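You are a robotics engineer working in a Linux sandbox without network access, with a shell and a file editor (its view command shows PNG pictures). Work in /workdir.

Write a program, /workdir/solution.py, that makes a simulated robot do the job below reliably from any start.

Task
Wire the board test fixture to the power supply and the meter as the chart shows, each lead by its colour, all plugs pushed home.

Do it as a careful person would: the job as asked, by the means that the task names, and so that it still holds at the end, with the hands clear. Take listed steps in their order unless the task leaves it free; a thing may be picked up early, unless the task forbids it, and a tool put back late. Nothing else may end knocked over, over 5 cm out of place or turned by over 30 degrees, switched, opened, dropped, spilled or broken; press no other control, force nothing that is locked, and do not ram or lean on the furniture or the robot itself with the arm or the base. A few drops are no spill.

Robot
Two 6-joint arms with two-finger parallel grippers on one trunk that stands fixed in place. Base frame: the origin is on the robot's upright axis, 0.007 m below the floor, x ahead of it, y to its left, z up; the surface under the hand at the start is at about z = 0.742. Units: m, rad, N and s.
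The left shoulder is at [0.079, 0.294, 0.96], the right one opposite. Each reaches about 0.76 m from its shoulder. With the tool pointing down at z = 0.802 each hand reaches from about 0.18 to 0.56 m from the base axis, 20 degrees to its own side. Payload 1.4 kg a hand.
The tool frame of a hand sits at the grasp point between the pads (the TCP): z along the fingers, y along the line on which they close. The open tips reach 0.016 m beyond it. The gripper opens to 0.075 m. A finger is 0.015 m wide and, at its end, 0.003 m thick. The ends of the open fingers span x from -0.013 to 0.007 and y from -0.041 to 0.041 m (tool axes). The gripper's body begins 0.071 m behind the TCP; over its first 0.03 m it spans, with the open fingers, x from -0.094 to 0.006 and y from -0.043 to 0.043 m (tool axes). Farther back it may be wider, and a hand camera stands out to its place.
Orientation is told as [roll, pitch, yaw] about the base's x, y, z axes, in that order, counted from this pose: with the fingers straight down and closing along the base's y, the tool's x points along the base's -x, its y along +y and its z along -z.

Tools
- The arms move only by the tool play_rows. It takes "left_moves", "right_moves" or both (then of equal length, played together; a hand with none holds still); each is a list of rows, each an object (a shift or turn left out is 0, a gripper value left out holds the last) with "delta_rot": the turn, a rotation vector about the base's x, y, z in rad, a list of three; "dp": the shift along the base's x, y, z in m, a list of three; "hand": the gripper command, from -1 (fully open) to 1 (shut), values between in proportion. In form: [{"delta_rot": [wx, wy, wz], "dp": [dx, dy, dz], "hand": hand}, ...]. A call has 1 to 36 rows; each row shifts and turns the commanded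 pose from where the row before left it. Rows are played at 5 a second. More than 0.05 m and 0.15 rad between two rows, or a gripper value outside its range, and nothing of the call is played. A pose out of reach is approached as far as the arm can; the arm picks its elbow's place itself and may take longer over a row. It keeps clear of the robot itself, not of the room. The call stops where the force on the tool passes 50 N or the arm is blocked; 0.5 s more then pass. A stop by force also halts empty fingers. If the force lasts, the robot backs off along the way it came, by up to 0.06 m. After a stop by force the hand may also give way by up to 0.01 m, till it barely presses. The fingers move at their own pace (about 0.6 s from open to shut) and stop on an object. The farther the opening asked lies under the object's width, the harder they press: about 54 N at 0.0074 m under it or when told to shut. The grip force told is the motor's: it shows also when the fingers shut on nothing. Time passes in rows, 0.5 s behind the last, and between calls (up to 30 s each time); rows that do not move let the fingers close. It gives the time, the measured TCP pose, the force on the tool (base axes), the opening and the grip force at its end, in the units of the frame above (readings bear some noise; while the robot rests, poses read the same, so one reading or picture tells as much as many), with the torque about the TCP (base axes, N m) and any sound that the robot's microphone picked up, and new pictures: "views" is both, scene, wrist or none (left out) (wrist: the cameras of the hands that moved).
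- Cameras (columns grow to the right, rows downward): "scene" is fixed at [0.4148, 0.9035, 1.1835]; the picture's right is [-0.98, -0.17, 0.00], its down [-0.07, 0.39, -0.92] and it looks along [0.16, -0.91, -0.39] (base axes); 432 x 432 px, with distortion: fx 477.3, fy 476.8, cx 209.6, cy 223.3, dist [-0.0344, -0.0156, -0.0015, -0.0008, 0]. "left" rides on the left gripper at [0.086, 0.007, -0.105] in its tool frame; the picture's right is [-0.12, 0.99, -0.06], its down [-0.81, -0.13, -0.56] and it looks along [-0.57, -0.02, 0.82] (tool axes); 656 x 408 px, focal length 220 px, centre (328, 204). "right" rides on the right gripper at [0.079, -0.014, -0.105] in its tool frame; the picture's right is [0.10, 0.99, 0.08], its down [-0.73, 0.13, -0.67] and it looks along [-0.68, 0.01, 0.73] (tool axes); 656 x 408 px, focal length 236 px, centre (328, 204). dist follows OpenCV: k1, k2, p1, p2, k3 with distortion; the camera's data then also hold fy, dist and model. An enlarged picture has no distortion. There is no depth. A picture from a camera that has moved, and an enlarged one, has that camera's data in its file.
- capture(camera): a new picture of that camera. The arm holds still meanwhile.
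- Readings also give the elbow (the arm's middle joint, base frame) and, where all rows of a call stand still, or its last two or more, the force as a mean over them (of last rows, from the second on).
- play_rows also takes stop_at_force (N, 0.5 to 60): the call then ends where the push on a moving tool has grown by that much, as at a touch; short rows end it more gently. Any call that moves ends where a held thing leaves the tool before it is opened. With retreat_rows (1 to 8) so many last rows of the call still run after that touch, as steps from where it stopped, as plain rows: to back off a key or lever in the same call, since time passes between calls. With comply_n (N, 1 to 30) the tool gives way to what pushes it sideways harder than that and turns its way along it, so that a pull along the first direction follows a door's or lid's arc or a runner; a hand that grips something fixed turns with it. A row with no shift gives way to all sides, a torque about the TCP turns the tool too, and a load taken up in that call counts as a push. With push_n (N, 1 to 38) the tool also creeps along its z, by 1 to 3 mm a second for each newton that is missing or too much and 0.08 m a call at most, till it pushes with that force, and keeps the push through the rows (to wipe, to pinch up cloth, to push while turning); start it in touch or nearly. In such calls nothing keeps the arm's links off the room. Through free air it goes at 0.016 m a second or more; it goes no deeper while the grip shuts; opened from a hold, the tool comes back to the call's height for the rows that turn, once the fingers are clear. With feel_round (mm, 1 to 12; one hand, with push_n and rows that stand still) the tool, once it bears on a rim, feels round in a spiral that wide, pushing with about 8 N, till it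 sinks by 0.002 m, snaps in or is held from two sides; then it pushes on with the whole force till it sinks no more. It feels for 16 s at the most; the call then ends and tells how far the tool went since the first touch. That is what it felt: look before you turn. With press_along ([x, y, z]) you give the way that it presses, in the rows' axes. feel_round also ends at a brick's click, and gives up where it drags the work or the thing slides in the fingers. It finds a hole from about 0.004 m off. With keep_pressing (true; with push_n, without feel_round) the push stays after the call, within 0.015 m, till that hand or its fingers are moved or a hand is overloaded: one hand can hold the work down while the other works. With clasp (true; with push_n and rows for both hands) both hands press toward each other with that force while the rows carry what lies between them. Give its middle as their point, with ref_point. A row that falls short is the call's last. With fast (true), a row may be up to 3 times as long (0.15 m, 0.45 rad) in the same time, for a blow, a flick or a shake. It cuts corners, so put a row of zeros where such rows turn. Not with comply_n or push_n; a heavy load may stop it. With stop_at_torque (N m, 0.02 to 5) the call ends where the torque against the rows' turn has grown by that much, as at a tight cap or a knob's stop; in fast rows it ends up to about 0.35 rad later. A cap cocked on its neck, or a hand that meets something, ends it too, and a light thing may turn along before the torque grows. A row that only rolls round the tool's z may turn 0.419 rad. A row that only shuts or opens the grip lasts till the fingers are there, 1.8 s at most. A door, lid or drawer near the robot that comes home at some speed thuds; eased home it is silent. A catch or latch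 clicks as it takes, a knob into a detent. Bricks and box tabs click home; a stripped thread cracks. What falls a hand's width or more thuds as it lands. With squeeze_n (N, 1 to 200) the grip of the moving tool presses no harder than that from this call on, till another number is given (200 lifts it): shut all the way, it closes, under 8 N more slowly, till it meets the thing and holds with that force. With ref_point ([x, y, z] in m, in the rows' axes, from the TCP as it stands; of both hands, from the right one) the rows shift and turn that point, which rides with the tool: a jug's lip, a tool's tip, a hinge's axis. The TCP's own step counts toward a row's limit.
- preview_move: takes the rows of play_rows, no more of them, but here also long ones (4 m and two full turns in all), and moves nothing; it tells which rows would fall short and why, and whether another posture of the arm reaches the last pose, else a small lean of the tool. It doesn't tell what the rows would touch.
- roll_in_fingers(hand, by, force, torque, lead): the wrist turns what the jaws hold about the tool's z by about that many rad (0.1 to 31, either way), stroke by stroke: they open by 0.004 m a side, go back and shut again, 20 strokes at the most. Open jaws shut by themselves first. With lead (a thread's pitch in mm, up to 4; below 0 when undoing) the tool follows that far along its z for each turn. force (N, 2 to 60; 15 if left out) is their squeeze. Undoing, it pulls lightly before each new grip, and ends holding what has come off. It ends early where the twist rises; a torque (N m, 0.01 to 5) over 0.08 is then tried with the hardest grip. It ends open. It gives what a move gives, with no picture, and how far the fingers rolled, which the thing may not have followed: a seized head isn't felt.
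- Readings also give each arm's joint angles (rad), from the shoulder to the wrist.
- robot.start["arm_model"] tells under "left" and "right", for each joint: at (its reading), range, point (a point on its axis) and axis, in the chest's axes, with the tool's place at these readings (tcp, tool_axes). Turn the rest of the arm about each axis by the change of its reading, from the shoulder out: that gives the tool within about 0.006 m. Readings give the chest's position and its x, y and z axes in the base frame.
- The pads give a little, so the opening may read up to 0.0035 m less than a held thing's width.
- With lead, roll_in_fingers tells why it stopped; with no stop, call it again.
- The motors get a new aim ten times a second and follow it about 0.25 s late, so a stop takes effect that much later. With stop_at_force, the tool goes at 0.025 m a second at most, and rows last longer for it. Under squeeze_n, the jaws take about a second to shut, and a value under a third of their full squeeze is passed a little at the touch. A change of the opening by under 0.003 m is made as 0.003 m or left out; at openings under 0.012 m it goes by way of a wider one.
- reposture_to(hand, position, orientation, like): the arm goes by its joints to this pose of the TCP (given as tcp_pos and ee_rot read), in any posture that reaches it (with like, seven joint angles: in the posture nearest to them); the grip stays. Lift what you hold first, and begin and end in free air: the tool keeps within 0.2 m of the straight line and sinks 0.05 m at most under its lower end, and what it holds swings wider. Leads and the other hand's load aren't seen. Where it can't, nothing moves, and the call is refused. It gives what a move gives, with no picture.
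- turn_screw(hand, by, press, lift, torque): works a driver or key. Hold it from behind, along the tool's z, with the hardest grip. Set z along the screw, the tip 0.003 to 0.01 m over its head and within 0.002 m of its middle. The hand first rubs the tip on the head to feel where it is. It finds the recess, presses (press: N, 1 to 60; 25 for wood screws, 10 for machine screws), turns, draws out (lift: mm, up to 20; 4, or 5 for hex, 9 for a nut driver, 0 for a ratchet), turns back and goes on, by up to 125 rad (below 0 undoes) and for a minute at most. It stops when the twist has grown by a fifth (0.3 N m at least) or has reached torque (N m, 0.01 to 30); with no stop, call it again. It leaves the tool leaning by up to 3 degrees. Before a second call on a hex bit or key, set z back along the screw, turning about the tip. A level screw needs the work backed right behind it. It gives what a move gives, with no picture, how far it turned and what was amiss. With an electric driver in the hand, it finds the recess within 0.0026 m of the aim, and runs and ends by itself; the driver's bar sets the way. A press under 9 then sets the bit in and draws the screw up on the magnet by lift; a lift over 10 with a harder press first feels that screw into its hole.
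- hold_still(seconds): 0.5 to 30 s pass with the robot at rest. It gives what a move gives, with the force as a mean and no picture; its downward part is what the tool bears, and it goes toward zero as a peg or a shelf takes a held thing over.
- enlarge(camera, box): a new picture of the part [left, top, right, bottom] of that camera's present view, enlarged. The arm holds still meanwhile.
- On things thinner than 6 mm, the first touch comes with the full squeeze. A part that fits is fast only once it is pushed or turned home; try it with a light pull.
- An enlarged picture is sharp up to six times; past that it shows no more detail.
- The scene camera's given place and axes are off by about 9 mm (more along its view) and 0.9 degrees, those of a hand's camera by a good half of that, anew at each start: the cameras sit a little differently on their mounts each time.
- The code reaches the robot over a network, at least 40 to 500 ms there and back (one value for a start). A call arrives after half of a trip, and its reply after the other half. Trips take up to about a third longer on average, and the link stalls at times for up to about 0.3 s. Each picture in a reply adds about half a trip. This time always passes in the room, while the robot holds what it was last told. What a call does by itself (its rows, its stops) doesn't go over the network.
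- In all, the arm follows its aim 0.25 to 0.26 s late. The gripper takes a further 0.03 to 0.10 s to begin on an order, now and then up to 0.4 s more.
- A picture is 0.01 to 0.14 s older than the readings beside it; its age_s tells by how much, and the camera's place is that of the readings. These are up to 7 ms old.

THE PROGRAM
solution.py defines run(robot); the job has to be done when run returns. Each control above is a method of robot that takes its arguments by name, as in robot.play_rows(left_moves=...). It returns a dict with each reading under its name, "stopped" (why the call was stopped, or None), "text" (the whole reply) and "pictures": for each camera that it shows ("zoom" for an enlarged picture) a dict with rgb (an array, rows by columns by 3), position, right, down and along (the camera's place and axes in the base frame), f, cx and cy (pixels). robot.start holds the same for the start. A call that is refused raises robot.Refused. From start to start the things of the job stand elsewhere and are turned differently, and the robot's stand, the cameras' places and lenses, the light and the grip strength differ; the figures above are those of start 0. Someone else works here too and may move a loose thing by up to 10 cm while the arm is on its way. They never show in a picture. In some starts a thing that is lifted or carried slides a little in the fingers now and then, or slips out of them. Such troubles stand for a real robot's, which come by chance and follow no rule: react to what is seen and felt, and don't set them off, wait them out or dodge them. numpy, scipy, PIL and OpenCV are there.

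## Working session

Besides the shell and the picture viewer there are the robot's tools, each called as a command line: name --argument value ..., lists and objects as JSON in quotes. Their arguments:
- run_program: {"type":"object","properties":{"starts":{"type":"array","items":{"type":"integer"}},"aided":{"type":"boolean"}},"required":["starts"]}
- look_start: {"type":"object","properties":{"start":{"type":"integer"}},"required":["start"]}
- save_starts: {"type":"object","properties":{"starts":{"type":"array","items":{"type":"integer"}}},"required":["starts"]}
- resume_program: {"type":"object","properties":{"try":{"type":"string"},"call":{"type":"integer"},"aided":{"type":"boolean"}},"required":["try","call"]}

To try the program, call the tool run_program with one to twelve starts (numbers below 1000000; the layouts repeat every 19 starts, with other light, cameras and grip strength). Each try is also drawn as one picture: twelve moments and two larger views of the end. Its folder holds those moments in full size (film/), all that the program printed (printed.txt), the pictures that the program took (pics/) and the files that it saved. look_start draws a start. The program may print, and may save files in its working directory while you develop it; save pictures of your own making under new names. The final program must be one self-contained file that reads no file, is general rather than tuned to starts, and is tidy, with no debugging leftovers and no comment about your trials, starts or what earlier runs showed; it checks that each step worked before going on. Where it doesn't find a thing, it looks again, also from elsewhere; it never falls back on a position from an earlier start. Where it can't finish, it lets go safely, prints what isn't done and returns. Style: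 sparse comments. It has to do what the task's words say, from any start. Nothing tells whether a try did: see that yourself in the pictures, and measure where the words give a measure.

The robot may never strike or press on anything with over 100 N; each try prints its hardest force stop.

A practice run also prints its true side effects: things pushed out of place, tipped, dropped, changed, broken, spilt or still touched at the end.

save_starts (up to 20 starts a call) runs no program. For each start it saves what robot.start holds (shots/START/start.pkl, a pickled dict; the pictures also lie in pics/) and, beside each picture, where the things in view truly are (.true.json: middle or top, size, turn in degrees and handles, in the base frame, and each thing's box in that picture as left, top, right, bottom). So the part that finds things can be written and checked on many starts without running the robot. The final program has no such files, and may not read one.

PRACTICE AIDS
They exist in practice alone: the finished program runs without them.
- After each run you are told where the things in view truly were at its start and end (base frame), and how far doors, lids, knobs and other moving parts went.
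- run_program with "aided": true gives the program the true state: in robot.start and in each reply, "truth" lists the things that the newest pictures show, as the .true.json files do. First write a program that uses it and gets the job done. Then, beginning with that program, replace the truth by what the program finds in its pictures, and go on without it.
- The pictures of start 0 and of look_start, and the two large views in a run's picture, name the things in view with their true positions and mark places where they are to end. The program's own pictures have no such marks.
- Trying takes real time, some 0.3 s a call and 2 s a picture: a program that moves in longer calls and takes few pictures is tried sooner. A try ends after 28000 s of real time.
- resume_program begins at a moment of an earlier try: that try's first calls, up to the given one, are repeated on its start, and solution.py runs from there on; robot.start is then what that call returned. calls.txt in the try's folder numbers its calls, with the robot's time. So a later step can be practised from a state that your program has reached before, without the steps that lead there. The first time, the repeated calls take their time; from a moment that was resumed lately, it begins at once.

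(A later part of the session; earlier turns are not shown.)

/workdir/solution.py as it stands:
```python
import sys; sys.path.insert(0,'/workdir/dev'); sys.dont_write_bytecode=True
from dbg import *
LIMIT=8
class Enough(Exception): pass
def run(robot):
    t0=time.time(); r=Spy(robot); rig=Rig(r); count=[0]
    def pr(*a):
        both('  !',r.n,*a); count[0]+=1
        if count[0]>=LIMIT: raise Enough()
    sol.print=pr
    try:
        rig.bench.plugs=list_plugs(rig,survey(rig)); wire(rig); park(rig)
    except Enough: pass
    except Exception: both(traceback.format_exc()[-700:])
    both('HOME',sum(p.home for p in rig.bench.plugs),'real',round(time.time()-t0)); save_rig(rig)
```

run_program --starts '[57,58,61,62,63,64,65,67,70,71,74,79]'

```text
start 57: the program ran to its end; ended at 1993 s after 1136 calls; force stops 2, the hardest at 50 N; side effects: none; picture: runs/055_start57/film.png
truly, at the start (base frame, m): red test lead middle [0.564, 0.361, 0.746]; red plug middle [0.45, 0.423, 0.748], turned 48.0 degrees; red plug middle [0.47, 0.46, 0.747], turned 56.0 degrees; black test lead middle [0.557, 0.378, 0.745]; black plug middle [0.448, 0.302, 0.747], turned 111.0 degrees; black plug middle [0.43, 0.343, 0.747], turned 114.0 degrees; white test lead middle [0.591, -0.203, 0.759]; white plug middle [0.509, -0.28, 0.746], turned 148.0 degrees; white plug middle [0.492, -0.274, 0.749], turned 147.0 degrees; yellow test lead middle [0.566, -0.322, 0.745]; yellow plug middle [0.497, -0.435, 0.747], turned 130.0 degrees; yellow plug middle [0.472, -0.411, 0.747], turned 152.0 degrees; bench meter middle [0.517, -0.15, 0.765], turned -102.0 degrees; board test fixture middle [0.526, 0.023, 0.761], turned -93.0 degrees; bench power supply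 middle [0.573, 0.218, 0.769], turned -86.0 degrees
truly, at the end (base frame, m): red test lead middle [0.552, 0.136, 0.798]; red plug middle [0.524, 0.256, 0.804], turned -100.0 degrees; red plug middle [0.5, 0.086, 0.784], turned 161.0 degrees; black test lead middle [0.485, 0.146, 0.791]; black plug middle [0.498, 0.046, 0.784], turned 162.0 degrees; black plug middle [0.527, 0.215, 0.804], turned -15.0 degrees; white test lead middle [0.504, 0.118, 0.809]; white plug middle [0.529, 0.174, 0.806], turned -174.0 degrees; white plug middle [0.495, 0.005, 0.788], turned 179.0 degrees; yellow test lead middle [0.454, -0.049, 0.794]; yellow plug middle [0.473, -0.118, 0.796], turned -124.0 degrees; yellow plug middle [0.493, -0.036, 0.785], turned -166.0 degrees; bench meter middle [0.517, -0.15, 0.765], turned -102.0 degrees; board test fixture middle [0.526, 0.023, 0.761], turned -93.0 degrees; bench power supply middle [0.573, 0.218, 0.769], turned -86.0 degrees
@47 t104 w>fCHARGE
@190 t366 w>sUSB
@364 t646 b>sMINUS
@481 t840 b>fMINUS
@566 t997 r>sPLUS
@654 t1146 r>fPLUS
@840 t1475 y>fPROBE
  ! 856 yellow lead to fixture PROBE: the fingers did not close on the plug
@856 t1508 y>fPROBE
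@984 t1722 y>mVOLTS
HOME 8 real 5110

start 58: the program ran to its end; ended at 2155 s after 1277 calls; force stops 0; side effects: none; picture: runs/055_start58/film.png
truly, at the start (base frame, m): red test lead middle [0.644, 0.334, 0.733]; red plug middle [0.5, 0.317, 0.735], turned 109.0 degrees; red plug middle [0.542, 0.32, 0.734], turned 116.0 degrees; black test lead middle [0.507, 0.239, 0.731]; black plug middle [0.376, 0.256, 0.734], turned 73.0 degrees; black plug middle [0.389, 0.298, 0.734], turned 73.0 degrees; white test lead middle [0.392, -0.302, 0.731]; white plug middle [0.28, -0.309, 0.733], turned 111.0 degrees; white plug middle [0.265, -0.267, 0.732], turned 111.0 degrees; yellow test lead middle [0.411, -0.424, 0.731]; yellow plug middle [0.267, -0.43, 0.734], turned 65.0 degrees; yellow plug middle [0.316, -0.329, 0.734], turned 66.0 degrees; bench power supply middle [0.39, 0.12, 0.755], turned -88.0 degrees; board test fixture middle [0.349, -0.057, 0.746], turned -96.0 degrees; bench meter middle [0.412, -0.238, 0.751], turned -100.0 degrees; wiring chart middle [0.652, -0.097, 0.86], turned -88.0 degrees
truly, at the end (base frame, m): red test lead middle [0.282, 0.062, 0.775]; red plug middle [0.327, 0.004, 0.769], turned 45.0 degrees; red plug middle [0.344, 0.157, 0.788], turned -146.0 degrees; black test lead middle [0.387, 0.034, 0.792]; black plug middle [0.345, 0.118, 0.788], turned -35.0 degrees; black plug middle [0.323, -0.035, 0.769], turned 46.0 degrees; white test lead middle [0.284, 0.013, 0.78]; white plug middle [0.347, 0.079, 0.79], turned 4.0 degrees; white plug middle [0.319, -0.073, 0.773], turned 172.0 degrees; yellow test lead middle [0.369, -0.164, 0.782]; yellow plug middle [0.315, -0.112, 0.769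], turned -137.0 degrees; yellow plug middle [0.373, -0.21, 0.781], turned -86.0 degrees; bench power supply middle [0.39, 0.12, 0.755], turned -88.0 degrees; board test fixture middle [0.349, -0.057, 0.746], turned -96.0 degrees; bench meter middle [0.414, -0.241, 0.751], turned -103.0 degrees; wiring chart middle [0.652, -0.097, 0.86], turned -88.0 degrees
@48 t115 w>fCHARGE
@131 t258 w>sUSB
@195 t364 y>fPROBE
@291 t512 y>mVOLTS
@484 t816 y>mVOLTS
  ! 499 yellow lead to meter VOLTS: the other hand can't hold the instrument down
@499 t840 y>mVOLTS
@526 t887 y>mVOLTS
  ! 538 yellow lead to meter VOLTS: the other hand can't hold the instrument down
@538 t909 b>sMINUS
@618 t1042 b>fMINUS
@707 t1197 r>sPLUS
  ! 722 red lead to supply PLUS: the fingers did not close on the plug
@722 t1232 r>sPLUS
@840 t1423 r>fPLUS
@947 t1601 y>mVOLTS
@1006 t1698 y>mVOLTS
@1029 t1738 y>mVOLTS
@1067 t1807 y>mVOLTS
  ! 1080 yellow lead to meter VOLTS: the fingers did not close on the plug
@1080 t1829 y>mVOLTS
  ! 1103 yellow lead to meter VOLTS: the other hand can't hold the instrument down
@1156 t1954 y>mVOLTS
@1182 t1997 y>mVOLTS
  ! 1197 yellow lead to meter VOLTS: the other hand can't hold the instrument down
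@1197 t2024 y>mVOLTS
@1228 t2082 y>mVOLTS
HOME 8 real 4229

start 61: the program ran to its end; ended at 1709 s after 789 calls; force stops 1, the hardest at 50 N; side effects: none; picture: runs/055_start61/film.png
truly, at the start (base frame, m): red test lead middle [0.378, 0.464, 0.739]; red plug middle [0.244, 0.429, 0.74], turned 101.0 degrees; red plug middle [0.287, 0.454, 0.739], turned 63.0 degrees; black test lead middle [0.514, 0.339, 0.738]; black plug middle [0.381, 0.392, 0.74], turned 86.0 degrees; black plug middle [0.413, 0.377, 0.739], turned 76.0 degrees; white test lead middle [0.41, -0.276, 0.739]; white plug middle [0.281, -0.284, 0.738], turned 83.0 degrees; white plug middle [0.287, -0.24, 0.738], turned 83.0 degrees; yellow test lead middle [0.544, -0.329, 0.737]; yellow plug middle [0.417, -0.333, 0.739], turned 85.0 degrees; yellow plug middle [0.412, -0.31, 0.739], turned 96.0 degrees; bench meter middle [0.358, -0.146, 0.757], turned -99.0 degrees; board test fixture middle [0.334, 0.027, 0.752], turned -95.0 degrees; bench power supply middle [0.398, 0.208, 0.761], turned -99.0 degrees; wiring chart middle [0.642, 0.02, 0.871], turned -83.0 degrees
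truly, at the end (base frame, m): red test lead middle [0.319, 0.199, 0.822]; red plug middle [0.359, 0.256, 0.796], turned 35.0 degrees; red plug middle [0.31, 0.091, 0.776], turned 45.0 degrees; black test lead middle [0.275, 0.164, 0.784]; black plug middle [0.352, 0.215, 0.796], turned -141.0 degrees; black plug middle [0.307, 0.05, 0.776], turned -57.0 degrees; white test lead middle [0.275, 0.09, 0.796]; white plug middle [0.345, 0.175, 0.798], turned 172.0 degrees; white plug middle [0.302, 0.01, 0.78], turned 172.0 degrees; yellow test lead middle [0.24, -0.067, 0.786]; yellow plug middle [0.314, -0.117, 0.788], turned -38.0 degrees; yellow plug middle [0.299, -0.031, 0.776], turned -69.0 degrees; bench meter middle [0.358, -0.146, 0.757], turned -99.0 degrees; board test fixture middle [0.334, 0.027, 0.752], turned -95.0 degrees; bench power supply middle [0.398, 0.208, 0.761], turned -99.0 degrees; wiring chart middle [0.642, 0.02, 0.871], turned -83.0 degrees
@46 t129 w>fCHARGE
@140 t330 w>sUSB
  ! 189 white lead to supply USB: neither the plug nor its cord can be got at
@189 t461 w>sUSB
@253 t595 y>fPROBE
@333 t759 y>mVOLTS
@403 t907 b>sMINUS
  ! 415 black lead to supply MINUS: the fingers did not close on the plug
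@415 t941 b>sMINUS
  ! 429 black lead to supply MINUS: the left arm was stopped
@429 t976 b>sMINUS
@526 t1172 b>fMINUS
@597 t1324 r>sPLUS
@684 t1495 r>fPLUS
HOME 8 real 3099

start 62: the program did not end by itself; ended at 1184 s after 701 calls; force stops 0; side effects: none; picture: runs/055_start62/film.png
truly, at the start (base frame, m): red test lead middle [0.537, 0.452, 0.73]; red plug middle [0.445, 0.412, 0.733], turned 49.0 degrees; red plug middle [0.392, 0.448, 0.733], turned 103.0 degrees; black test lead middle [0.523, 0.316, 0.73]; black plug middle [0.395, 0.293, 0.733], turned 80.0 degrees; black plug middle [0.392, 0.348, 0.733], turned 79.0 degrees; white test lead middle [0.352, -0.338, 0.73]; white plug middle [0.218, -0.291, 0.732], turned 53.0 degrees; white plug middle [0.31, -0.209, 0.732], turned 60.0 degrees; yellow test lead middle [0.59, -0.233, 0.73]; yellow plug middle [0.494, -0.32, 0.733], turned 129.0 degrees; yellow plug middle [0.455, -0.239, 0.733], turned 137.0 degrees; bench meter middle [0.335, -0.142, 0.751], turned -94.0 degrees; bench power supply middle [0.351, 0.189, 0.755], turned -95.0 degrees; board test fixture middle [0.321, 0.009, 0.746], turned -92.0 degrees; wiring chart middle [0.603, 0.047, 0.869], turned -98.0 degrees
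truly, at the end (base frame, m): red test lead middle [0.294, 0.329, 0.77]; red plug middle [0.309, 0.233, 0.789], turned 115.0 degrees; red plug middle [0.428, 0.367, 0.733], turned -51.0 degrees; black test lead middle [0.301, 0.107, 0.795]; black plug middle [0.305, 0.192, 0.789], turned 156.0 degrees; black plug middle [0.293, 0.03, 0.769], turned -49.0 degrees; white test lead middle [0.328, 0.053, 0.78]; white plug middle [0.303, 0.153, 0.792], turned 177.0 degrees; white plug middle [0.29, -0.009, 0.773], turned -180.0 degrees; yellow test lead middle [0.283, -0.121, 0.793]; yellow plug middle [0.289, -0.049, 0.769], turned 29.0 degrees; yellow plug middle [0.289, -0.117, 0.783], turned 129.0 degrees; board test fixture middle [0.321, 0.009, 0.746], turned -92.0 degrees; bench power supply middle [0.351, 0.189, 0.755], turned -95.0 degrees; bench meter middle [0.335, -0.142, 0.751], turned -94.0 degrees; wiring chart middle [0.603, 0.047, 0.869], turned -98.0 degrees
@49 t111 w>fCHARGE
@135 t258 w>sUSB
@205 t370 b>sMINUS
@304 t527 b>sMINUS
@380 t655 b>fMINUS
@464 t792 y>fPROBE
@530 t899 y>mVOLTS
@605 t1028 r>sPLUS
@698 t1179 r>fPLUS

start 63: the program ran to its end; ended at 1482 s after 775 calls; force stops 0; side effects: none; picture: runs/055_start63/film.png
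truly, at the start (base frame, m): red test lead middle [0.368, 0.333, 0.729]; red plug middle [0.237, 0.325, 0.732], turned 95.0 degrees; red plug middle [0.239, 0.348, 0.732], turned 88.0 degrees; black test lead middle [0.346, 0.228, 0.729]; black plug middle [0.214, 0.266, 0.732], turned 32.0 degrees; black plug middle [0.246, 0.252, 0.732], turned 60.0 degrees; white test lead middle [0.35, -0.356, 0.731]; white plug middle [0.203, -0.381, 0.731], turned 117.0 degrees; white plug middle [0.26, -0.317, 0.731], turned 111.0 degrees; yellow test lead middle [0.428, -0.406, 0.73]; yellow plug middle [0.278, -0.388, 0.732], turned 31.0 degrees; yellow plug middle [0.373, -0.338, 0.732], turned 72.0 degrees; bench power supply middle [0.379, 0.128, 0.754], turned -91.0 degrees; bench meter middle [0.364, -0.208, 0.75], turned -82.0 degrees; board test fixture middle [0.339, -0.053, 0.745], turned -88.0 degrees; wiring chart middle [0.668, 0.008, 0.866], turned -85.0 degrees
truly, at the end (base frame, m): red test lead middle [0.256, 0.108, 0.784]; red plug middle [0.333, 0.169, 0.788], turned 28.0 degrees; red plug middle [0.308, 0.007, 0.769], turned 155.0 degrees; black test lead middle [0.315, 0.061, 0.806]; black plug middle [0.309, -0.034, 0.769], turned 42.0 degrees; black plug middle [0.332, 0.128, 0.788], turned 42.0 degrees; white test lead middle [0.364, 0.002, 0.78]; white plug middle [0.331, 0.088, 0.79], turned 177.0 degrees; white plug middle [0.311, -0.075, 0.772], turned -178.0 degrees; yellow test lead middle [0.348, -0.113, 0.795]; yellow plug middle [0.312, -0.115, 0.769], turned -39.0 degrees; yellow plug middle [0.309, -0.204, 0.78], turned -97.0 degrees; bench power supply middle [0.379, 0.127, 0.754], turned -91.0 degrees; board test fixture middle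 [0.339, -0.053, 0.745], turned -88.0 degrees; bench meter middle [0.362, -0.215, 0.75], turned -77.0 degrees; wiring chart middle [0.668, 0.008, 0.866], turned -85.0 degrees
@48 t124 w>fCHARGE
@141 t302 w>sUSB
@205 t416 y>fPROBE
@266 t544 y>mVOLTS
@361 t724 r>sPLUS
@445 t867 r>fPLUS
@525 t1014 b>sMINUS
@615 t1169 b>fMINUS
@725 t1375 w>fCHARGE
HOME 8 real 2786

start 64: the program ran to its end; ended at 2363 s after 1191 calls; force stops 0; side effects: none; picture: runs/055_start64/film.png
truly, at the start (base frame, m): red test lead middle [0.377, 0.403, 0.731]; red plug middle [0.303, 0.293, 0.734], turned 115.0 degrees; red plug middle [0.249, 0.351, 0.734], turned 138.0 degrees; black test lead middle [0.583, 0.422, 0.731]; black plug middle [0.47, 0.334, 0.734], turned 106.0 degrees; black plug middle [0.485, 0.38, 0.734], turned 151.0 degrees; white test lead middle [0.576, -0.328, 0.731]; white plug middle [0.432, -0.347, 0.733], turned 86.0 degrees; white plug middle [0.474, -0.251, 0.733], turned 70.0 degrees; yellow test lead middle [0.562, -0.368, 0.733]; yellow plug middle [0.466, -0.41, 0.734], turned 82.0 degrees; yellow plug middle [0.424, -0.372, 0.734], turned 52.0 degrees; bench power supply middle [0.432, 0.206, 0.756], turned -95.0 degrees; bench meter middle [0.377, -0.167, 0.752], turned -102.0 degrees; board test fixture middle [0.373, 0.007, 0.747], turned -94.0 degrees; wiring chart middle [0.675, 0.027, 0.866], turned -103.0 degrees
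truly, at the end (base frame, m): red test lead middle [0.343, 0.21, 0.799]; red plug middle [0.343, 0.113, 0.772], turned 153.0 degrees; red plug middle [0.389, 0.251, 0.791], turned 11.0 degrees; black test lead middle [0.32, 0.167, 0.793]; black plug middle [0.334, 0.073, 0.772], turned 50.0 degrees; black plug middle [0.385, 0.21, 0.791], turned -31.0 degrees; white test lead middle [0.329, 0.136, 0.788]; white plug middle [0.382, 0.169, 0.793], turned -3.0 degrees; white plug middle [0.324, 0.033, 0.775], turned 166.0 degrees; yellow test lead middle [0.289, -0.041, 0.774]; yellow plug middle [0.315, -0.007, 0.772], turned -6.0 degrees; yellow plug middle [0.334, -0.134, 0.783], turned 160.0 degrees; bench power supply middle [0.432, 0.206, 0.756], turned -95.0 degrees; bench meter middle [0.377, -0.167, 0.752], turned -103.0 degrees; board test fixture middle [0.358, 0.047, 0.747], turned -103.0 degrees; wiring chart middle [0.675, 0.027, 0.866], turned -103.0 degrees
@46 t115 w>fCHARGE
  ! 63 white lead to fixture CHARGE: the fingers did not close on the plug
@63 t170 w>fCHARGE
@137 t311 w>sUSB
@204 t433 r>sPLUS
@287 t573 r>sPLUS
  ! 298 red lead to supply PLUS: the other hand can't hold the instrument down
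@298 t593 r>sPLUS
@321 t641 r>fPLUS
@398 t787 b>sMINUS
@500 t972 b>fMINUS
@570 t1101 y>fPROBE
@642 t1238 y>mVOLTS
@763 t1459 r>sPLUS
@787 t1502 r>sPLUS
@834 t1581 w>sUSB
@858 t1626 w>sUSB
@907 t1712 b>fMINUS
  ! 960 black lead to fixture MINUS: could not find the plug
@960 t1838 b>fMINUS
  ! 999 black lead to fixture MINUS: the fingers did not close on the cord
@999 t1929 b>fMINUS
  ! 1088 black lead to fixture MINUS: the lead has caught on something
@1088 t2171 b>fMINUS
  ! 1152 black lead to fixture MINUS: the lead has caught on something
HOME 7 real 4146

start 65: the program ran to its end; ended at 1593 s after 926 calls; force stops 3, the hardest at 50 N; side effects: none; picture: runs/055_start65/film.png
truly, at the start (base frame, m): red test lead middle [0.454, 0.36, 0.737]; red plug middle [0.334, 0.277, 0.737], turned 99.0 degrees; red plug middle [0.336, 0.354, 0.737], turned 119.0 degrees; black test lead middle [0.544, 0.418, 0.735]; black plug middle [0.462, 0.402, 0.738], turned 114.0 degrees; black plug middle [0.391, 0.419, 0.737], turned 83.0 degrees; white test lead middle [0.6, -0.336, 0.734]; white plug middle [0.472, -0.322, 0.736], turned 91.0 degrees; white plug middle [0.484, -0.283, 0.736], turned 77.0 degrees; yellow test lead middle [0.635, -0.382, 0.736]; yellow plug middle [0.492, -0.368, 0.737], turned 90.0 degrees; yellow plug middle [0.529, -0.401, 0.737], turned 91.0 degrees; bench power supply middle [0.5, 0.202, 0.759], turned -79.0 degrees; board test fixture middle [0.489, 0.013, 0.75], turned -72.0 degrees; bench meter middle [0.547, -0.149, 0.755], turned -85.0 degrees
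truly, at the end (base frame, m): red test lead middle [0.46, 0.137, 0.816]; red plug middle [0.448, 0.232, 0.793], turned -105.0 degrees; red plug middle [0.444, 0.062, 0.773], turned -4.0 degrees; black test lead middle [0.492, 0.064, 0.802]; black plug middle [0.455, 0.192, 0.793], turned -9.0 degrees; black plug middle [0.456, 0.024, 0.773], turned -12.0 degrees; white test lead middle [0.419, 0.068, 0.777]; white plug middle [0.463, 0.154, 0.795], turned -169.0 degrees; white plug middle [0.468, -0.015, 0.777], turned -165.0 degrees; yellow test lead middle [0.488, -0.14, 0.794]; yellow plug middle [0.48, -0.053, 0.773], turned -153.0 degrees; yellow plug middle [0.496, -0.132, 0.785], turned 86.0 degrees; bench power supply middle [0.5, 0.202, 0.759], turned -79.0 degrees; board test fixture middle [0.489, 0.013, 0.75], turned -72.0 degrees; bench meter middle [0.547, -0.149, 0.755], turned -85.0 degrees
@48 t112 w>fCHARGE
@143 t277 w>sUSB
@209 t390 r>sPLUS
@289 t518 r>fPLUS
@414 t724 y>fPROBE
  ! 534 yellow lead to fixture PROBE: out of the left arm's reach
@534 t934 y>fPROBE
@638 t1098 y>mVOLTS
@717 t1233 b>sMINUS
@798 t1365 b>fMINUS
HOME 8 real 3567

start 67: the program ran to its end; ended at 1338 s after 733 calls; force stops 0; side effects: tr black lead is still touched; picture: runs/055_start67/film.png
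truly, at the start (base frame, m): red test lead middle [0.334, 0.495, 0.726]; red plug middle [0.217, 0.408, 0.731], turned 133.0 degrees; black test lead middle [0.442, 0.354, 0.728]; black plug middle [0.354, 0.314, 0.731], turned 80.0 degrees; black plug middle [0.284, 0.366, 0.731], turned 98.0 degrees; white test lead middle [0.431, -0.33, 0.728]; white plug middle [0.304, -0.31, 0.73], turned 77.0 degrees; white plug middle [0.315, -0.269, 0.729], turned 70.0 degrees; yellow test lead middle [0.424, -0.383, 0.729]; yellow plug middle [0.292, -0.4, 0.731], turned 87.0 degrees; yellow plug middle [0.294, -0.356, 0.731], turned 87.0 degrees; bench meter middle [0.291, -0.159, 0.749], turned -86.0 degrees; board test fixture middle [0.333, 0.011, 0.744], turned -95.0 degrees; bench power supply middle [0.316, 0.198, 0.753], turned -91.0 degrees; wiring chart middle [0.644, -0.043, 0.855], turned -88.0 degrees
truly, at the end (base frame, m): red test lead middle [0.363, 0.165, 0.756]; red plug middle [0.308, 0.076, 0.77], turned -33.0 degrees; red plug middle [0.429, 0.373, 0.731], turned 155.0 degrees; black test lead middle [0.217, 0.107, 0.815]; black plug middle [0.202, 0.185, 0.789], turned -66.0 degrees; black plug middle [0.305, 0.035, 0.769], turned 140.0 degrees; white test lead middle [0.278, 0.084, 0.782]; white plug middle [0.204, 0.144, 0.792], turned -174.0 degrees; white plug middle [0.301, -0.007, 0.773], turned 177.0 degrees; yellow test lead middle [0.333, -0.106, 0.808]; yellow plug middle [0.297, -0.049, 0.769], turned -144.0 degrees; board test fixture middle [0.333, 0.011, 0.744], turned -95.0 degrees; bench power supply middle [0.25, 0.189, 0.753], turned -86.0 degrees; bench meter middle [0.291, -0.159, 0.749], turned -86.0 degrees; wiring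 chart middle [0.644, -0.043, 0.855], turned -88.0 degrees
@46 t111 w>fCHARGE
@131 t272 w>sUSB
@191 t375 b>sMINUS
@318 t595 b>fMINUS
@407 t761 y>fPROBE
@502 t916 y>mVOLTS
@579 t1065 r>sPLUS
  ! 580 red lead to supply PLUS: its socket is out of reach
@580 t1067 r>sPLUS
  ! 580 red lead to supply PLUS: its socket is out of reach
@580 t1067 r>sPLUS
  ! 580 red lead to supply PLUS: its socket is out of reach
@580 t1067 r>sPLUS
  ! 580 red lead to supply PLUS: its socket is out of reach
@580 t1067 r>fPLUS
@722 t1316 w>sUSB
@733 t1338 r>sPLUS
  ! 733 red lead to supply PLUS: its socket is out of reach
@733 t1338 r>sPLUS
  ! 733 red lead to supply PLUS: its socket is out of reach
@733 t1338 r>sPLUS
  ! 733 red lead to supply PLUS: its socket is out of reach
@733 t1338 r>sPLUS
  ! 733 red lead to supply PLUS: its socket is out of reach
HOME 6 real 3534

start 70: the program ran to its end; ended at 1851 s after 959 calls; force stops 0; side effects: tr red lead is still touched; picture: runs/055_start70/film.png
truly, at the start (base frame, m): red test lead middle [0.401, 0.385, 0.729]; red plug middle [0.338, 0.387, 0.731], turned 29.0 degrees; red plug middle [0.248, 0.443, 0.731], turned 74.0 degrees; black test lead middle [0.39, 0.297, 0.73]; black plug middle [0.275, 0.254, 0.731], turned 102.0 degrees; black plug middle [0.249, 0.314, 0.731], turned 77.0 degrees; white test lead middle [0.362, -0.357, 0.729]; white plug middle [0.241, -0.362, 0.73], turned 54.0 degrees; white plug middle [0.242, -0.308, 0.73], turned 80.0 degrees; yellow test lead middle [0.51, -0.353, 0.729]; yellow plug middle [0.393, -0.433, 0.731], turned 122.0 degrees; yellow plug middle [0.38, -0.344, 0.732], turned 112.0 degrees; bench power supply middle [0.34, 0.161, 0.753], turned -90.0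 degrees; bench meter middle [0.379, -0.195, 0.749], turned -83.0 degrees; board test fixture middle [0.338, -0.025, 0.744], turned -86.0 degrees; wiring chart middle [0.565, -0.003, 0.863], turned -86.0 degrees
truly, at the end (base frame, m): red test lead middle [0.224, 0.097, 0.841]; red plug middle [0.295, 0.201, 0.786], turned -87.0 degrees; red plug middle [0.305, 0.032, 0.767], turned -63.0 degrees; black test lead middle [0.244, 0.09, 0.782]; black plug middle [0.295, 0.161, 0.787], turned -105.0 degrees; black plug middle [0.309, -0.008, 0.767], turned 142.0 degrees; white test lead middle [0.24, 0.06, 0.774]; white plug middle [0.296, 0.121, 0.789], turned -178.0 degrees; white plug middle [0.31, -0.047, 0.771], turned -173.0 degrees; yellow test lead middle [0.299, -0.173, 0.777]; yellow plug middle [0.315, -0.087, 0.767], turned -132.0 degrees; yellow plug middle [0.328, -0.179, 0.779], turned -88.0 degrees; bench power supply middle [0.34, 0.161, 0.753], turned -90.0 degrees; bench meter middle [0.379, -0.195, 0.749], turned -83.0 degrees; board test fixture middle [0.338, -0.026, 0.744], turned -85.0 degrees; wiring chart middle [0.565, -0.003, 0.863], turned -86.0 degrees
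@46 t120 w>fCHARGE
@131 t293 w>sUSB
@195 t418 b>sMINUS
@311 t634 b>fMINUS
@394 t798 r>sPLUS
@482 t957 r>fPLUS
@546 t1080 y>fPROBE
@641 t1259 y>mVOLTS
@761 t1482 w>sUSB
@785 t1529 w>sUSB
@792 t1542 y>mVOLTS
@816 t1588 y>mVOLTS
@867 t1676 w>fCHARGE
@911 t1760 w>sUSB
HOME 8 real 4825

start 71: the program ran to its end; ended at 2186 s after 1002 calls; force stops 1, the hardest at 50 N; side effects: none; picture: runs/055_start71/film.png
truly, at the start (base frame, m): red test lead middle [0.608, 0.339, 0.745]; red plug middle [0.482, 0.375, 0.747], turned 65.0 degrees; red plug middle [0.5, 0.415, 0.747], turned 65.0 degrees; black test lead middle [0.594, 0.307, 0.748]; black plug middle [0.456, 0.284, 0.748], turned 60.0 degrees; black plug middle [0.509, 0.284, 0.748], turned 155.0 degrees; white test lead middle [0.527, -0.316, 0.744]; white plug middle [0.397, -0.28, 0.746], turned 46.0 degrees; white plug middle [0.453, -0.222, 0.746], turned 95.0 degrees; yellow test lead middle [0.638, -0.471, 0.746]; yellow plug middle [0.549, -0.419, 0.747], turned 27.0 degrees; yellow plug middle [0.507, -0.461, 0.748], turned 108.0 degrees; board test fixture middle [0.529, 0.001, 0.76], turned -79.0 degrees; bench meter middle [0.583, -0.169, 0.765], turned -63.0 degrees
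truly, at the end (base frame, m): red test lead middle [0.493, 0.19, 0.832]; red plug middle [0.492, 0.229, 0.801], turned -1.0 degrees; red plug middle [0.49, 0.053, 0.783], turned -108.0 degrees; black test lead middle [0.452, 0.112, 0.785]; black plug middle [0.49, 0.19, 0.801], turned -5.0 degrees; black plug middle [0.498, 0.014, 0.783], turned -2.0 degrees; white test lead middle [0.408, -0.119, 0.753]; white plug middle [0.282, -0.164, 0.626], turned 112.0 degrees; white plug middle [0.506, -0.024, 0.786], turned -172.0 degrees; yellow test lead middle [0.48, -0.172, 0.803]; yellow plug middle [0.532, -0.171, 0.794], turned -96.0 degrees; yellow plug middle [0.513, -0.063, 0.783], turned -162.0 degrees; bench meter middle [0.583, -0.169, 0.765], turned -63.0 degrees; bench power supply middle [0.535, 0.189, 0.768], turned -92.0 degrees; board test fixture middle [0.529, 0.0, 0.76], turned -79.0 degrees; wiring chart middle [0.826, -0.034, 0.871], turned -80.0 degrees
@45 t96 w>fCHARGE
@142 t302 w>sUSB
  ! 181 white lead to supply USB: no hand can get at the plug
@181 t416 w>sUSB
  ! 244 white lead to supply USB: the fingers did not close on the plug
@244 t596 w>sUSB
  ! 258 white lead to supply USB: neither the plug nor its cord can be got at
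@258 t632 w>sUSB
  ! 289 white lead to supply USB: the fingers did not close on the plug
@289 t723 b>sMINUS
@379 t878 b>fMINUS
@445 t995 y>fPROBE
@556 t1182 y>mVOLTS
@639 t1333 r>sPLUS
@726 t1489 r>fPLUS
@843 t1705 w>sUSB
  ! 873 white lead to supply USB: neither the plug nor its cord can be got at
@873 t1791 w>sUSB
  ! 920 white lead to supply USB: neither the plug nor its cord can be got at
@920 t1923 w>sUSB
  ! 947 white lead to supply USB: neither the plug nor its cord can be got at
@947 t2013 w>sUSB
  ! 1002 white lead to supply USB: neither the plug nor its cord can be got at
HOME 7 real 3641

start 74: the program ran to its end; ended at 1482 s after 847 calls; force stops 0; side effects: tr yellow lead is still touched; picture: runs/055_start74/film.png
truly, at the start (base frame, m): red test lead middle [0.302, 0.502, 0.734]; red plug middle [0.234, 0.516, 0.735], turned 38.0 degrees; black test lead middle [0.554, 0.344, 0.732]; black plug middle [0.423, 0.36, 0.735], turned 77.0 degrees; black plug middle [0.445, 0.429, 0.735], turned 58.0 degrees; white test lead middle [0.315, -0.275, 0.732]; white plug middle [0.209, -0.216, 0.733], turned 57.0 degrees; yellow test lead middle [0.515, -0.403, 0.733]; yellow plug middle [0.384, -0.368, 0.735], turned 84.0 degrees; yellow plug middle [0.419, -0.349, 0.735], turned 27.0 degrees; bench meter middle [0.333, -0.117, 0.753], turned -84.0 degrees; bench power supply middle [0.378, 0.252, 0.757], turned -90.0 degrees; board test fixture middle [0.311, 0.052, 0.748], turned -89.0 degrees; wiring chart middle [0.578, 0.069, 0.855], turned -90.0 degrees
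truly, at the end (base frame, m): red test lead middle [0.323, 0.199, 0.799]; red plug middle [0.33, 0.294, 0.793], turned -62.0 degrees; red plug middle [0.28, 0.114, 0.773], turned -150.0 degrees; black test lead middle [0.263, 0.176, 0.784]; black plug middle [0.28, 0.072, 0.773], turned 45.0 degrees; black plug middle [0.33, 0.252, 0.793], turned -40.0 degrees; white test lead middle [0.307, 0.126, 0.787]; white plug middle [0.33, 0.211, 0.795], turned 1.0 degrees; white plug middle [0.28, 0.03, 0.777], turned 178.0 degrees; yellow test lead middle [0.221, -0.056, 0.851]; yellow plug middle [0.282, -0.011, 0.773], turned 138.0 degrees; yellow plug middle [0.281, -0.1, 0.785], turned 57.0 degrees; bench meter middle [0.333, -0.117, 0.753], turned -84.0 degrees; bench power supply middle [0.378, 0.252, 0.757], turned -90.0 degrees; board test fixture middle [0.311, 0.052, 0.748], turned -89.0 degrees; wiring chart middle [0.578, 0.069, 0.855], turned -90.0 degrees
@46 t108 w>fCHARGE
@137 t271 w>sUSB
  ! 148 white lead to supply USB: the plug is not to be seen where it was
@148 t301 w>sUSB
@218 t432 b>sMINUS
@314 t590 b>fMINUS
@413 t762 b>fMINUS
  ! 431 black lead to fixture MINUS: the other hand can't hold the instrument down
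@431 t795 b>fMINUS
  ! 447 black lead to fixture MINUS: the fingers did not close on the plug
@447 t823 b>fMINUS
@474 t869 r>sPLUS
@565 t1015 r>fPLUS
@653 t1165 y>fPROBE
@743 t1314 y>mVOLTS
HOME 8 real 3302

start 79: the program ran to its end; ended at 1450 s after 854 calls; force stops 1, the hardest at 50 N; side effects: none; picture: runs/055_start79/film.png
truly, at the start (base frame, m): red test lead middle [0.5, 0.349, 0.743]; red plug middle [0.377, 0.301, 0.746], turned 69.0 degrees; red plug middle [0.393, 0.342, 0.746], turned 69.0 degrees; black test lead middle [0.686, 0.318, 0.743]; black plug middle [0.527, 0.28, 0.746], turned 86.0 degrees; black plug middle [0.6, 0.338, 0.746], turned 113.0 degrees; white test lead middle [0.464, -0.246, 0.765]; white plug middle [0.371, -0.329, 0.745], turned 119.0 degrees; white plug middle [0.351, -0.29, 0.744], turned 119.0 degrees; yellow test lead middle [0.568, -0.317, 0.743]; yellow plug middle [0.499, -0.437, 0.746], turned 158.0 degrees; yellow plug middle [0.443, -0.361, 0.746], turned 127.0 degrees; bench power supply middle [0.543, 0.182, 0.767], turned -88.0 degrees; board test fixture middle [0.513, -0.011, 0.759], turned -97.0 degrees; bench meter middle [0.537, -0.18, 0.763], turned -83.0 degrees; wiring chart middle [0.742, 0.052, 0.87], turned -89.0 degrees
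truly, at the end (base frame, m): red test lead middle [0.548, 0.104, 0.806]; red plug middle [0.492, 0.052, 0.782], turned 153.0 degrees; red plug middle [0.496, 0.221, 0.801], turned -11.0 degrees; black test lead middle [0.497, 0.152, 0.818]; black plug middle [0.497, 0.181, 0.801], turned -7.0 degrees; black plug middle [0.487, 0.013, 0.782], turned 65.0 degrees; white test lead middle [0.465, 0.085, 0.798]; white plug middle [0.498, 0.141, 0.803], turned -180.0 degrees; white plug middle [0.482, -0.027, 0.786], turned 170.0 degrees; yellow test lead middle [0.422, -0.144, 0.785]; yellow plug middle [0.487, -0.164, 0.793], turned 76.0 degrees; yellow plug middle [0.477, -0.066, 0.782], turned 173.0 degrees; bench power supply middle [0.543, 0.182, 0.767], turned -88.0 degrees; board test fixture middle [0.513, -0.011, 0.759], turned -97.0 degrees; bench meter middle [0.537, -0.18, 0.763], turned -83.0 degrees; wiring chart middle [0.742, 0.052, 0.87], turned -89.0 degrees
@47 t95 w>fCHARGE
@206 t376 w>sUSB
@269 t477 r>sPLUS
@358 t625 r>fPLUS
@433 t748 b>sMINUS
@522 t887 b>fMINUS
@607 t1031 y>fPROBE
@662 t1124 y>mVOLTS
@800 t1359 w>sUSB
HOME 8 real 2904
```

```bash
cd /workdir; ls; ls runs | tail -20; wc -l src/*.py; tail -5 runs/055_start62/printed.txt; ls runs/055_start62
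```

```text
build.sh
dev
ed.py
exp.sh
final.sh
lag.sh
lagstat.py
lay.py
lg.py
lint.py
mon.py
pics
pics.py
runs
shots
solution.py
src
src_old1
src_old2
src_old3
src_old4
src_old5
start0
t1.py
tm.py
v
052_start53
052_start54
052_start55
052_start56
052_start59
052_start66
053_start55
054_start55
055_start57
055_start58
055_start61
055_start62
055_start63
055_start64
055_start65
055_start67
055_start70
055_start71
055_start74
055_start79
    17 src/00_head.py
     2 src/01_note.py
    73 src/10_geom.py
    99 src/15_prints.py
    14 src/16_chartprint.py
    82 src/20_view.py
   167 src/30_panel.py
    83 src/35_chart.py
    90 src/38_shape.py
   158 src/40_arm.py
   139 src/45_plug.py
   213 src/50_bench.py
   274 src/60_rig.py
   112 src/70_survey.py
   241 src/75_find.py
   248 src/80_plan.py
   271 src/85_hands.py
   287 src/88_insert.py
   118 src/95_run.py
  2688 total
@380 t655 b>fMINUS
@464 t792 y>fPROBE
@530 t899 y>mVOLTS
@605 t1028 r>sPLUS
@698 t1179 r>fPLUS
calls.txt
film
film.png
fit000.pkl
fit001.pkl
fit002.pkl
fit003.pkl
fit004.pkl
fit005.pkl
fit006.pkl
fit007.pkl
fit008.pkl
fit009.pkl
fit010.pkl
fit011.pkl
fit012.pkl
fit013.pkl
fit014.pkl
fit015.pkl
fit016.pkl
fit017.pkl
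fit018.pkl
fit019.pkl
fit020.pkl
fit021.pkl
fit022.pkl
fit023.pkl
fit024.pkl
fit025.pkl
fit026.pkl
fit027.pkl
fit028.pkl
fit029.pkl
fit030.pkl
fit031.pkl
fit032.pkl
fit033.pkl
fit034.pkl
fit035.pkl
fit036.pkl
fit037.pkl
fit038.pkl
fit039.pkl
fit040.pkl
fit041.pkl
fit042.pkl
fit043.pkl
fit044.pkl
fit045.pkl
fit046.pkl
fit047.pkl
fit048.pkl
fit049.pkl
fit050.pkl
fit051.pkl
fit052.pkl
fit053.pkl
fit054.pkl
fit055.pkl
fit056.pkl
fit057.pkl
fit058.pkl
fit059.pkl
fit060.pkl
fit061.pkl
fit062.pkl
fit063.pkl
fit064.pkl
fit065.pkl
fit066.pkl
fit067.pkl
fit068.pkl
fit069.pkl
fit070.pkl
fit071.pkl
fit072.pkl
fit073.pkl
fit074.pkl
fit075.pkl
fit076.pkl
fit077.pkl
fit078.pkl
fit079.pkl
fit080.pkl
fit081.pkl
fit082.pkl
fit083.pkl
fit084.pkl
fit085.pkl
fit086.pkl
fit087.pkl
fit088.pkl
fit089.pkl
fit090.pkl
fit091.pkl
fit092.pkl
fit093.pkl
fit094.pkl
fit095.pkl
fit096.pkl
fit097.pkl
fit098.pkl
fit099.pkl
fit100.pkl
fit101.pkl
fit102.pkl
fit103.pkl
fit104.pkl
fit105.pkl
fit106.pkl
fit107.pkl
fit108.pkl
fit109.pkl
fit110.pkl
fit111.pkl
fit112.pkl
fit113.pkl
fit114.pkl
fit115.pkl
fit116.pkl
fit117.pkl
fit118.pkl
fit119.pkl
fit120.pkl
fit121.pkl
fit122.pkl
fit123.pkl
fit124.pkl
fit125.pkl
fit126.pkl
fit127.pkl
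fit128.pkl
fit129.pkl
fit130.pkl
fit131.pkl
log.txt
pics
printed.txt
rig135.pkl
rig162.pkl
rig180.pkl
rig205.pkl
rig219.pkl
rig235.pkl
rig256.pkl
rig304.pkl
rig332.pkl
rig380.pkl
rig403.pkl
rig420.pkl
rig435.pkl
rig464.pkl
rig478.pkl
rig49.pkl
rig496.pkl
rig530.pkl
rig556.pkl
rig572.pkl
rig605.pkl
rig620.pkl
rig638.pkl
rig65.pkl
rig655.pkl
rig698.pkl
rig79.pkl
rig93.pkl
solution.py
times.txt
```

```bash
cd /workdir; tail -12 runs/055_start62/times.txt | cut -c1-250; tail -12 runs/055_start62/log.txt | cut -c1-250; tail -5 runs/055_start62/calls.txt | cut -c1-300; ls -la --time-style=full-iso runs/055_start62/{log.txt,times.txt,rig698.pkl,film.png,solution.py,rig655.pkl,fit000.pkl}; ls -la --time-style=full-iso runs/055_start*/log.txt
```

```text
690 play_rows cpu 0.0 real 6.9 sim 1.8 push>sink>press l* 6 [ 1  5 12  9 -5 -2]
691 play_rows cpu 0.0 real 6.2 sim 1.6 push>sink>press l* 5 [  0  13  20  15 -12  -1]
692 play_rows cpu 0.0 real 9.2 sim 1.5 push>sink>press l* 5 [  0  27  30  26 -20  -2]
693 play_rows cpu 0.0 real 7.3 sim 1.6 push>sink>press l* 5 [  0  44  47  24 -25  -1]
694 play_rows cpu 0.0 real 7.0 sim 1.6 push>sink>press l* 5 [  2  61  54  28 -31   1]
695 play_rows cpu 0.0 real 6.8 sim 1.6 push>sink>press l* 5 [  2  64  64  34 -35   1]
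696 play_rows cpu 0.0 real 7.5 sim 1.8 push>sink>press l* 6 [ 3 -8  5  2  3 -8]
697 play_rows cpu 0.0 real 5.2 sim 1.3 _run_code>drive_home>grip l 3 [  3  -2   5  14 -15  -7]
698 play_rows cpu 0.2 real 5.2 sim 3.1 drive_home>withdraw>glide l 11 [  0 -11  -4   5   3   4]
699 play_rows cpu 0.0 real 2.8 sim 2.3 let_go>withdraw>glide l 9 [ 0 -7 -3  5  0 -3]
700 play_rows cpu 0.1 real 1.3 sim 2.2 overlook>face>travel l 7 [-10  12 -10  10   5   6]
701 enlarge cpu 0.0 real 0.5 sim 0.0 _run_code>find>overlook 
  130 best red d [-0.1 -0.  -0.1] [ 0.   0.1 -0. ] q [0.88 0.   0.77]
    socket [0.  0.6] left 3.9
  131 best red d [ 0.2 -0.1  0. ] [-0.2  0.1  0.3] q [0.9  0.87 0.76]
    hover [-0.3  0.1 -1.6] [-0.0015  0.0002 -0.0003]
    7 [ 0.8 -0.1  4. ] [0.8, 0.5, 5.0]
    12 [ 1.7 -0.1  7.6] [-0.7, 1.3, 7.9]
    17 [ 2.3 -0.5  9.8] [1.0, 1.3, 14.0]
    21 [ 2.5 -0.1 11.4] [0.8, 0.5, 18.6]
   # 695 ['heard: snap']
    25 [ 4.2  0.3 15. ] [1.4, 2.1, 21.4]
@698 t1179 r>fPLUS
saved at 698
697 1175.9 s play_rows
698 1179.0 s play_rows
699 1181.3 s play_rows
700 1183.5 s play_rows
701 1183.6 s enlarge
-rw-r--r-- 1 agent agent 1206695 1970-01-01 00:00:00.000000000 +0000 runs/055_start62/film.png
-rw-r--r-- 1 agent agent  820207 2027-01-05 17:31:47.657159690 +0000 runs/055_start62/fit000.pkl
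-rw-r--r-- 1 agent agent   14808 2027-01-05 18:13:23.737484245 +0000 runs/055_start62/log.txt
-rw-r--r-- 1 agent agent 2550030 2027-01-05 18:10:11.262046215 +0000 runs/055_start62/rig655.pkl
-rw-r--r-- 1 agent agent 2553745 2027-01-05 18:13:23.737484245 +0000 runs/055_start62/rig698.pkl
-rw-r--r-- 1 agent agent     583 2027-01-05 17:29:03.230267992 +0000 runs/055_start62/solution.py
-rw-r--r-- 1 agent agent   58031 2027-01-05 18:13:28.513484447 +0000 runs/055_start62/times.txt
-rw-r--r-- 1 agent agent 28446 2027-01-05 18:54:15.301587648 +0000 runs/055_start57/log.txt
-rw-r--r-- 1 agent agent 37649 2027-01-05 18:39:57.293551459 +0000 runs/055_start58/log.txt
-rw-r--r-- 1 agent agent 20776 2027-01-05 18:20:45.125502862 +0000 runs/055_start61/log.txt
-rw-r--r-- 1 agent agent 14808 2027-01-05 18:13:23.737484245 +0000 runs/055_start62/log.txt
-rw-r--r-- 1 agent agent 20904 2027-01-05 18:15:57.409490727 +0000 runs/055_start63/log.txt
-rw-r--r-- 1 agent agent 37688 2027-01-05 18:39:03.865549205 +0000 runs/055_start64/log.txt
-rw-r--r-- 1 agent agent 23626 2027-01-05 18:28:32.645522581 +0000 runs/055_start65/log.txt
-rw-r--r-- 1 agent agent 18466 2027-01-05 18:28:47.637606558 +0000 runs/055_start67/log.txt
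-rw-r--r-- 1 agent agent 28712 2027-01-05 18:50:23.717577880 +0000 runs/055_start70/log.txt
-rw-r--r-- 1 agent agent 33444 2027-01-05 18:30:11.341526744 +0000 runs/055_start71/log.txt
-rw-r--r-- 1 agent agent 22450 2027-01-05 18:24:59.725513601 +0000 runs/055_start74/log.txt
-rw-r--r-- 1 agent agent 23701 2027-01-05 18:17:54.021495645 +0000 runs/055_start79/log.txt
```

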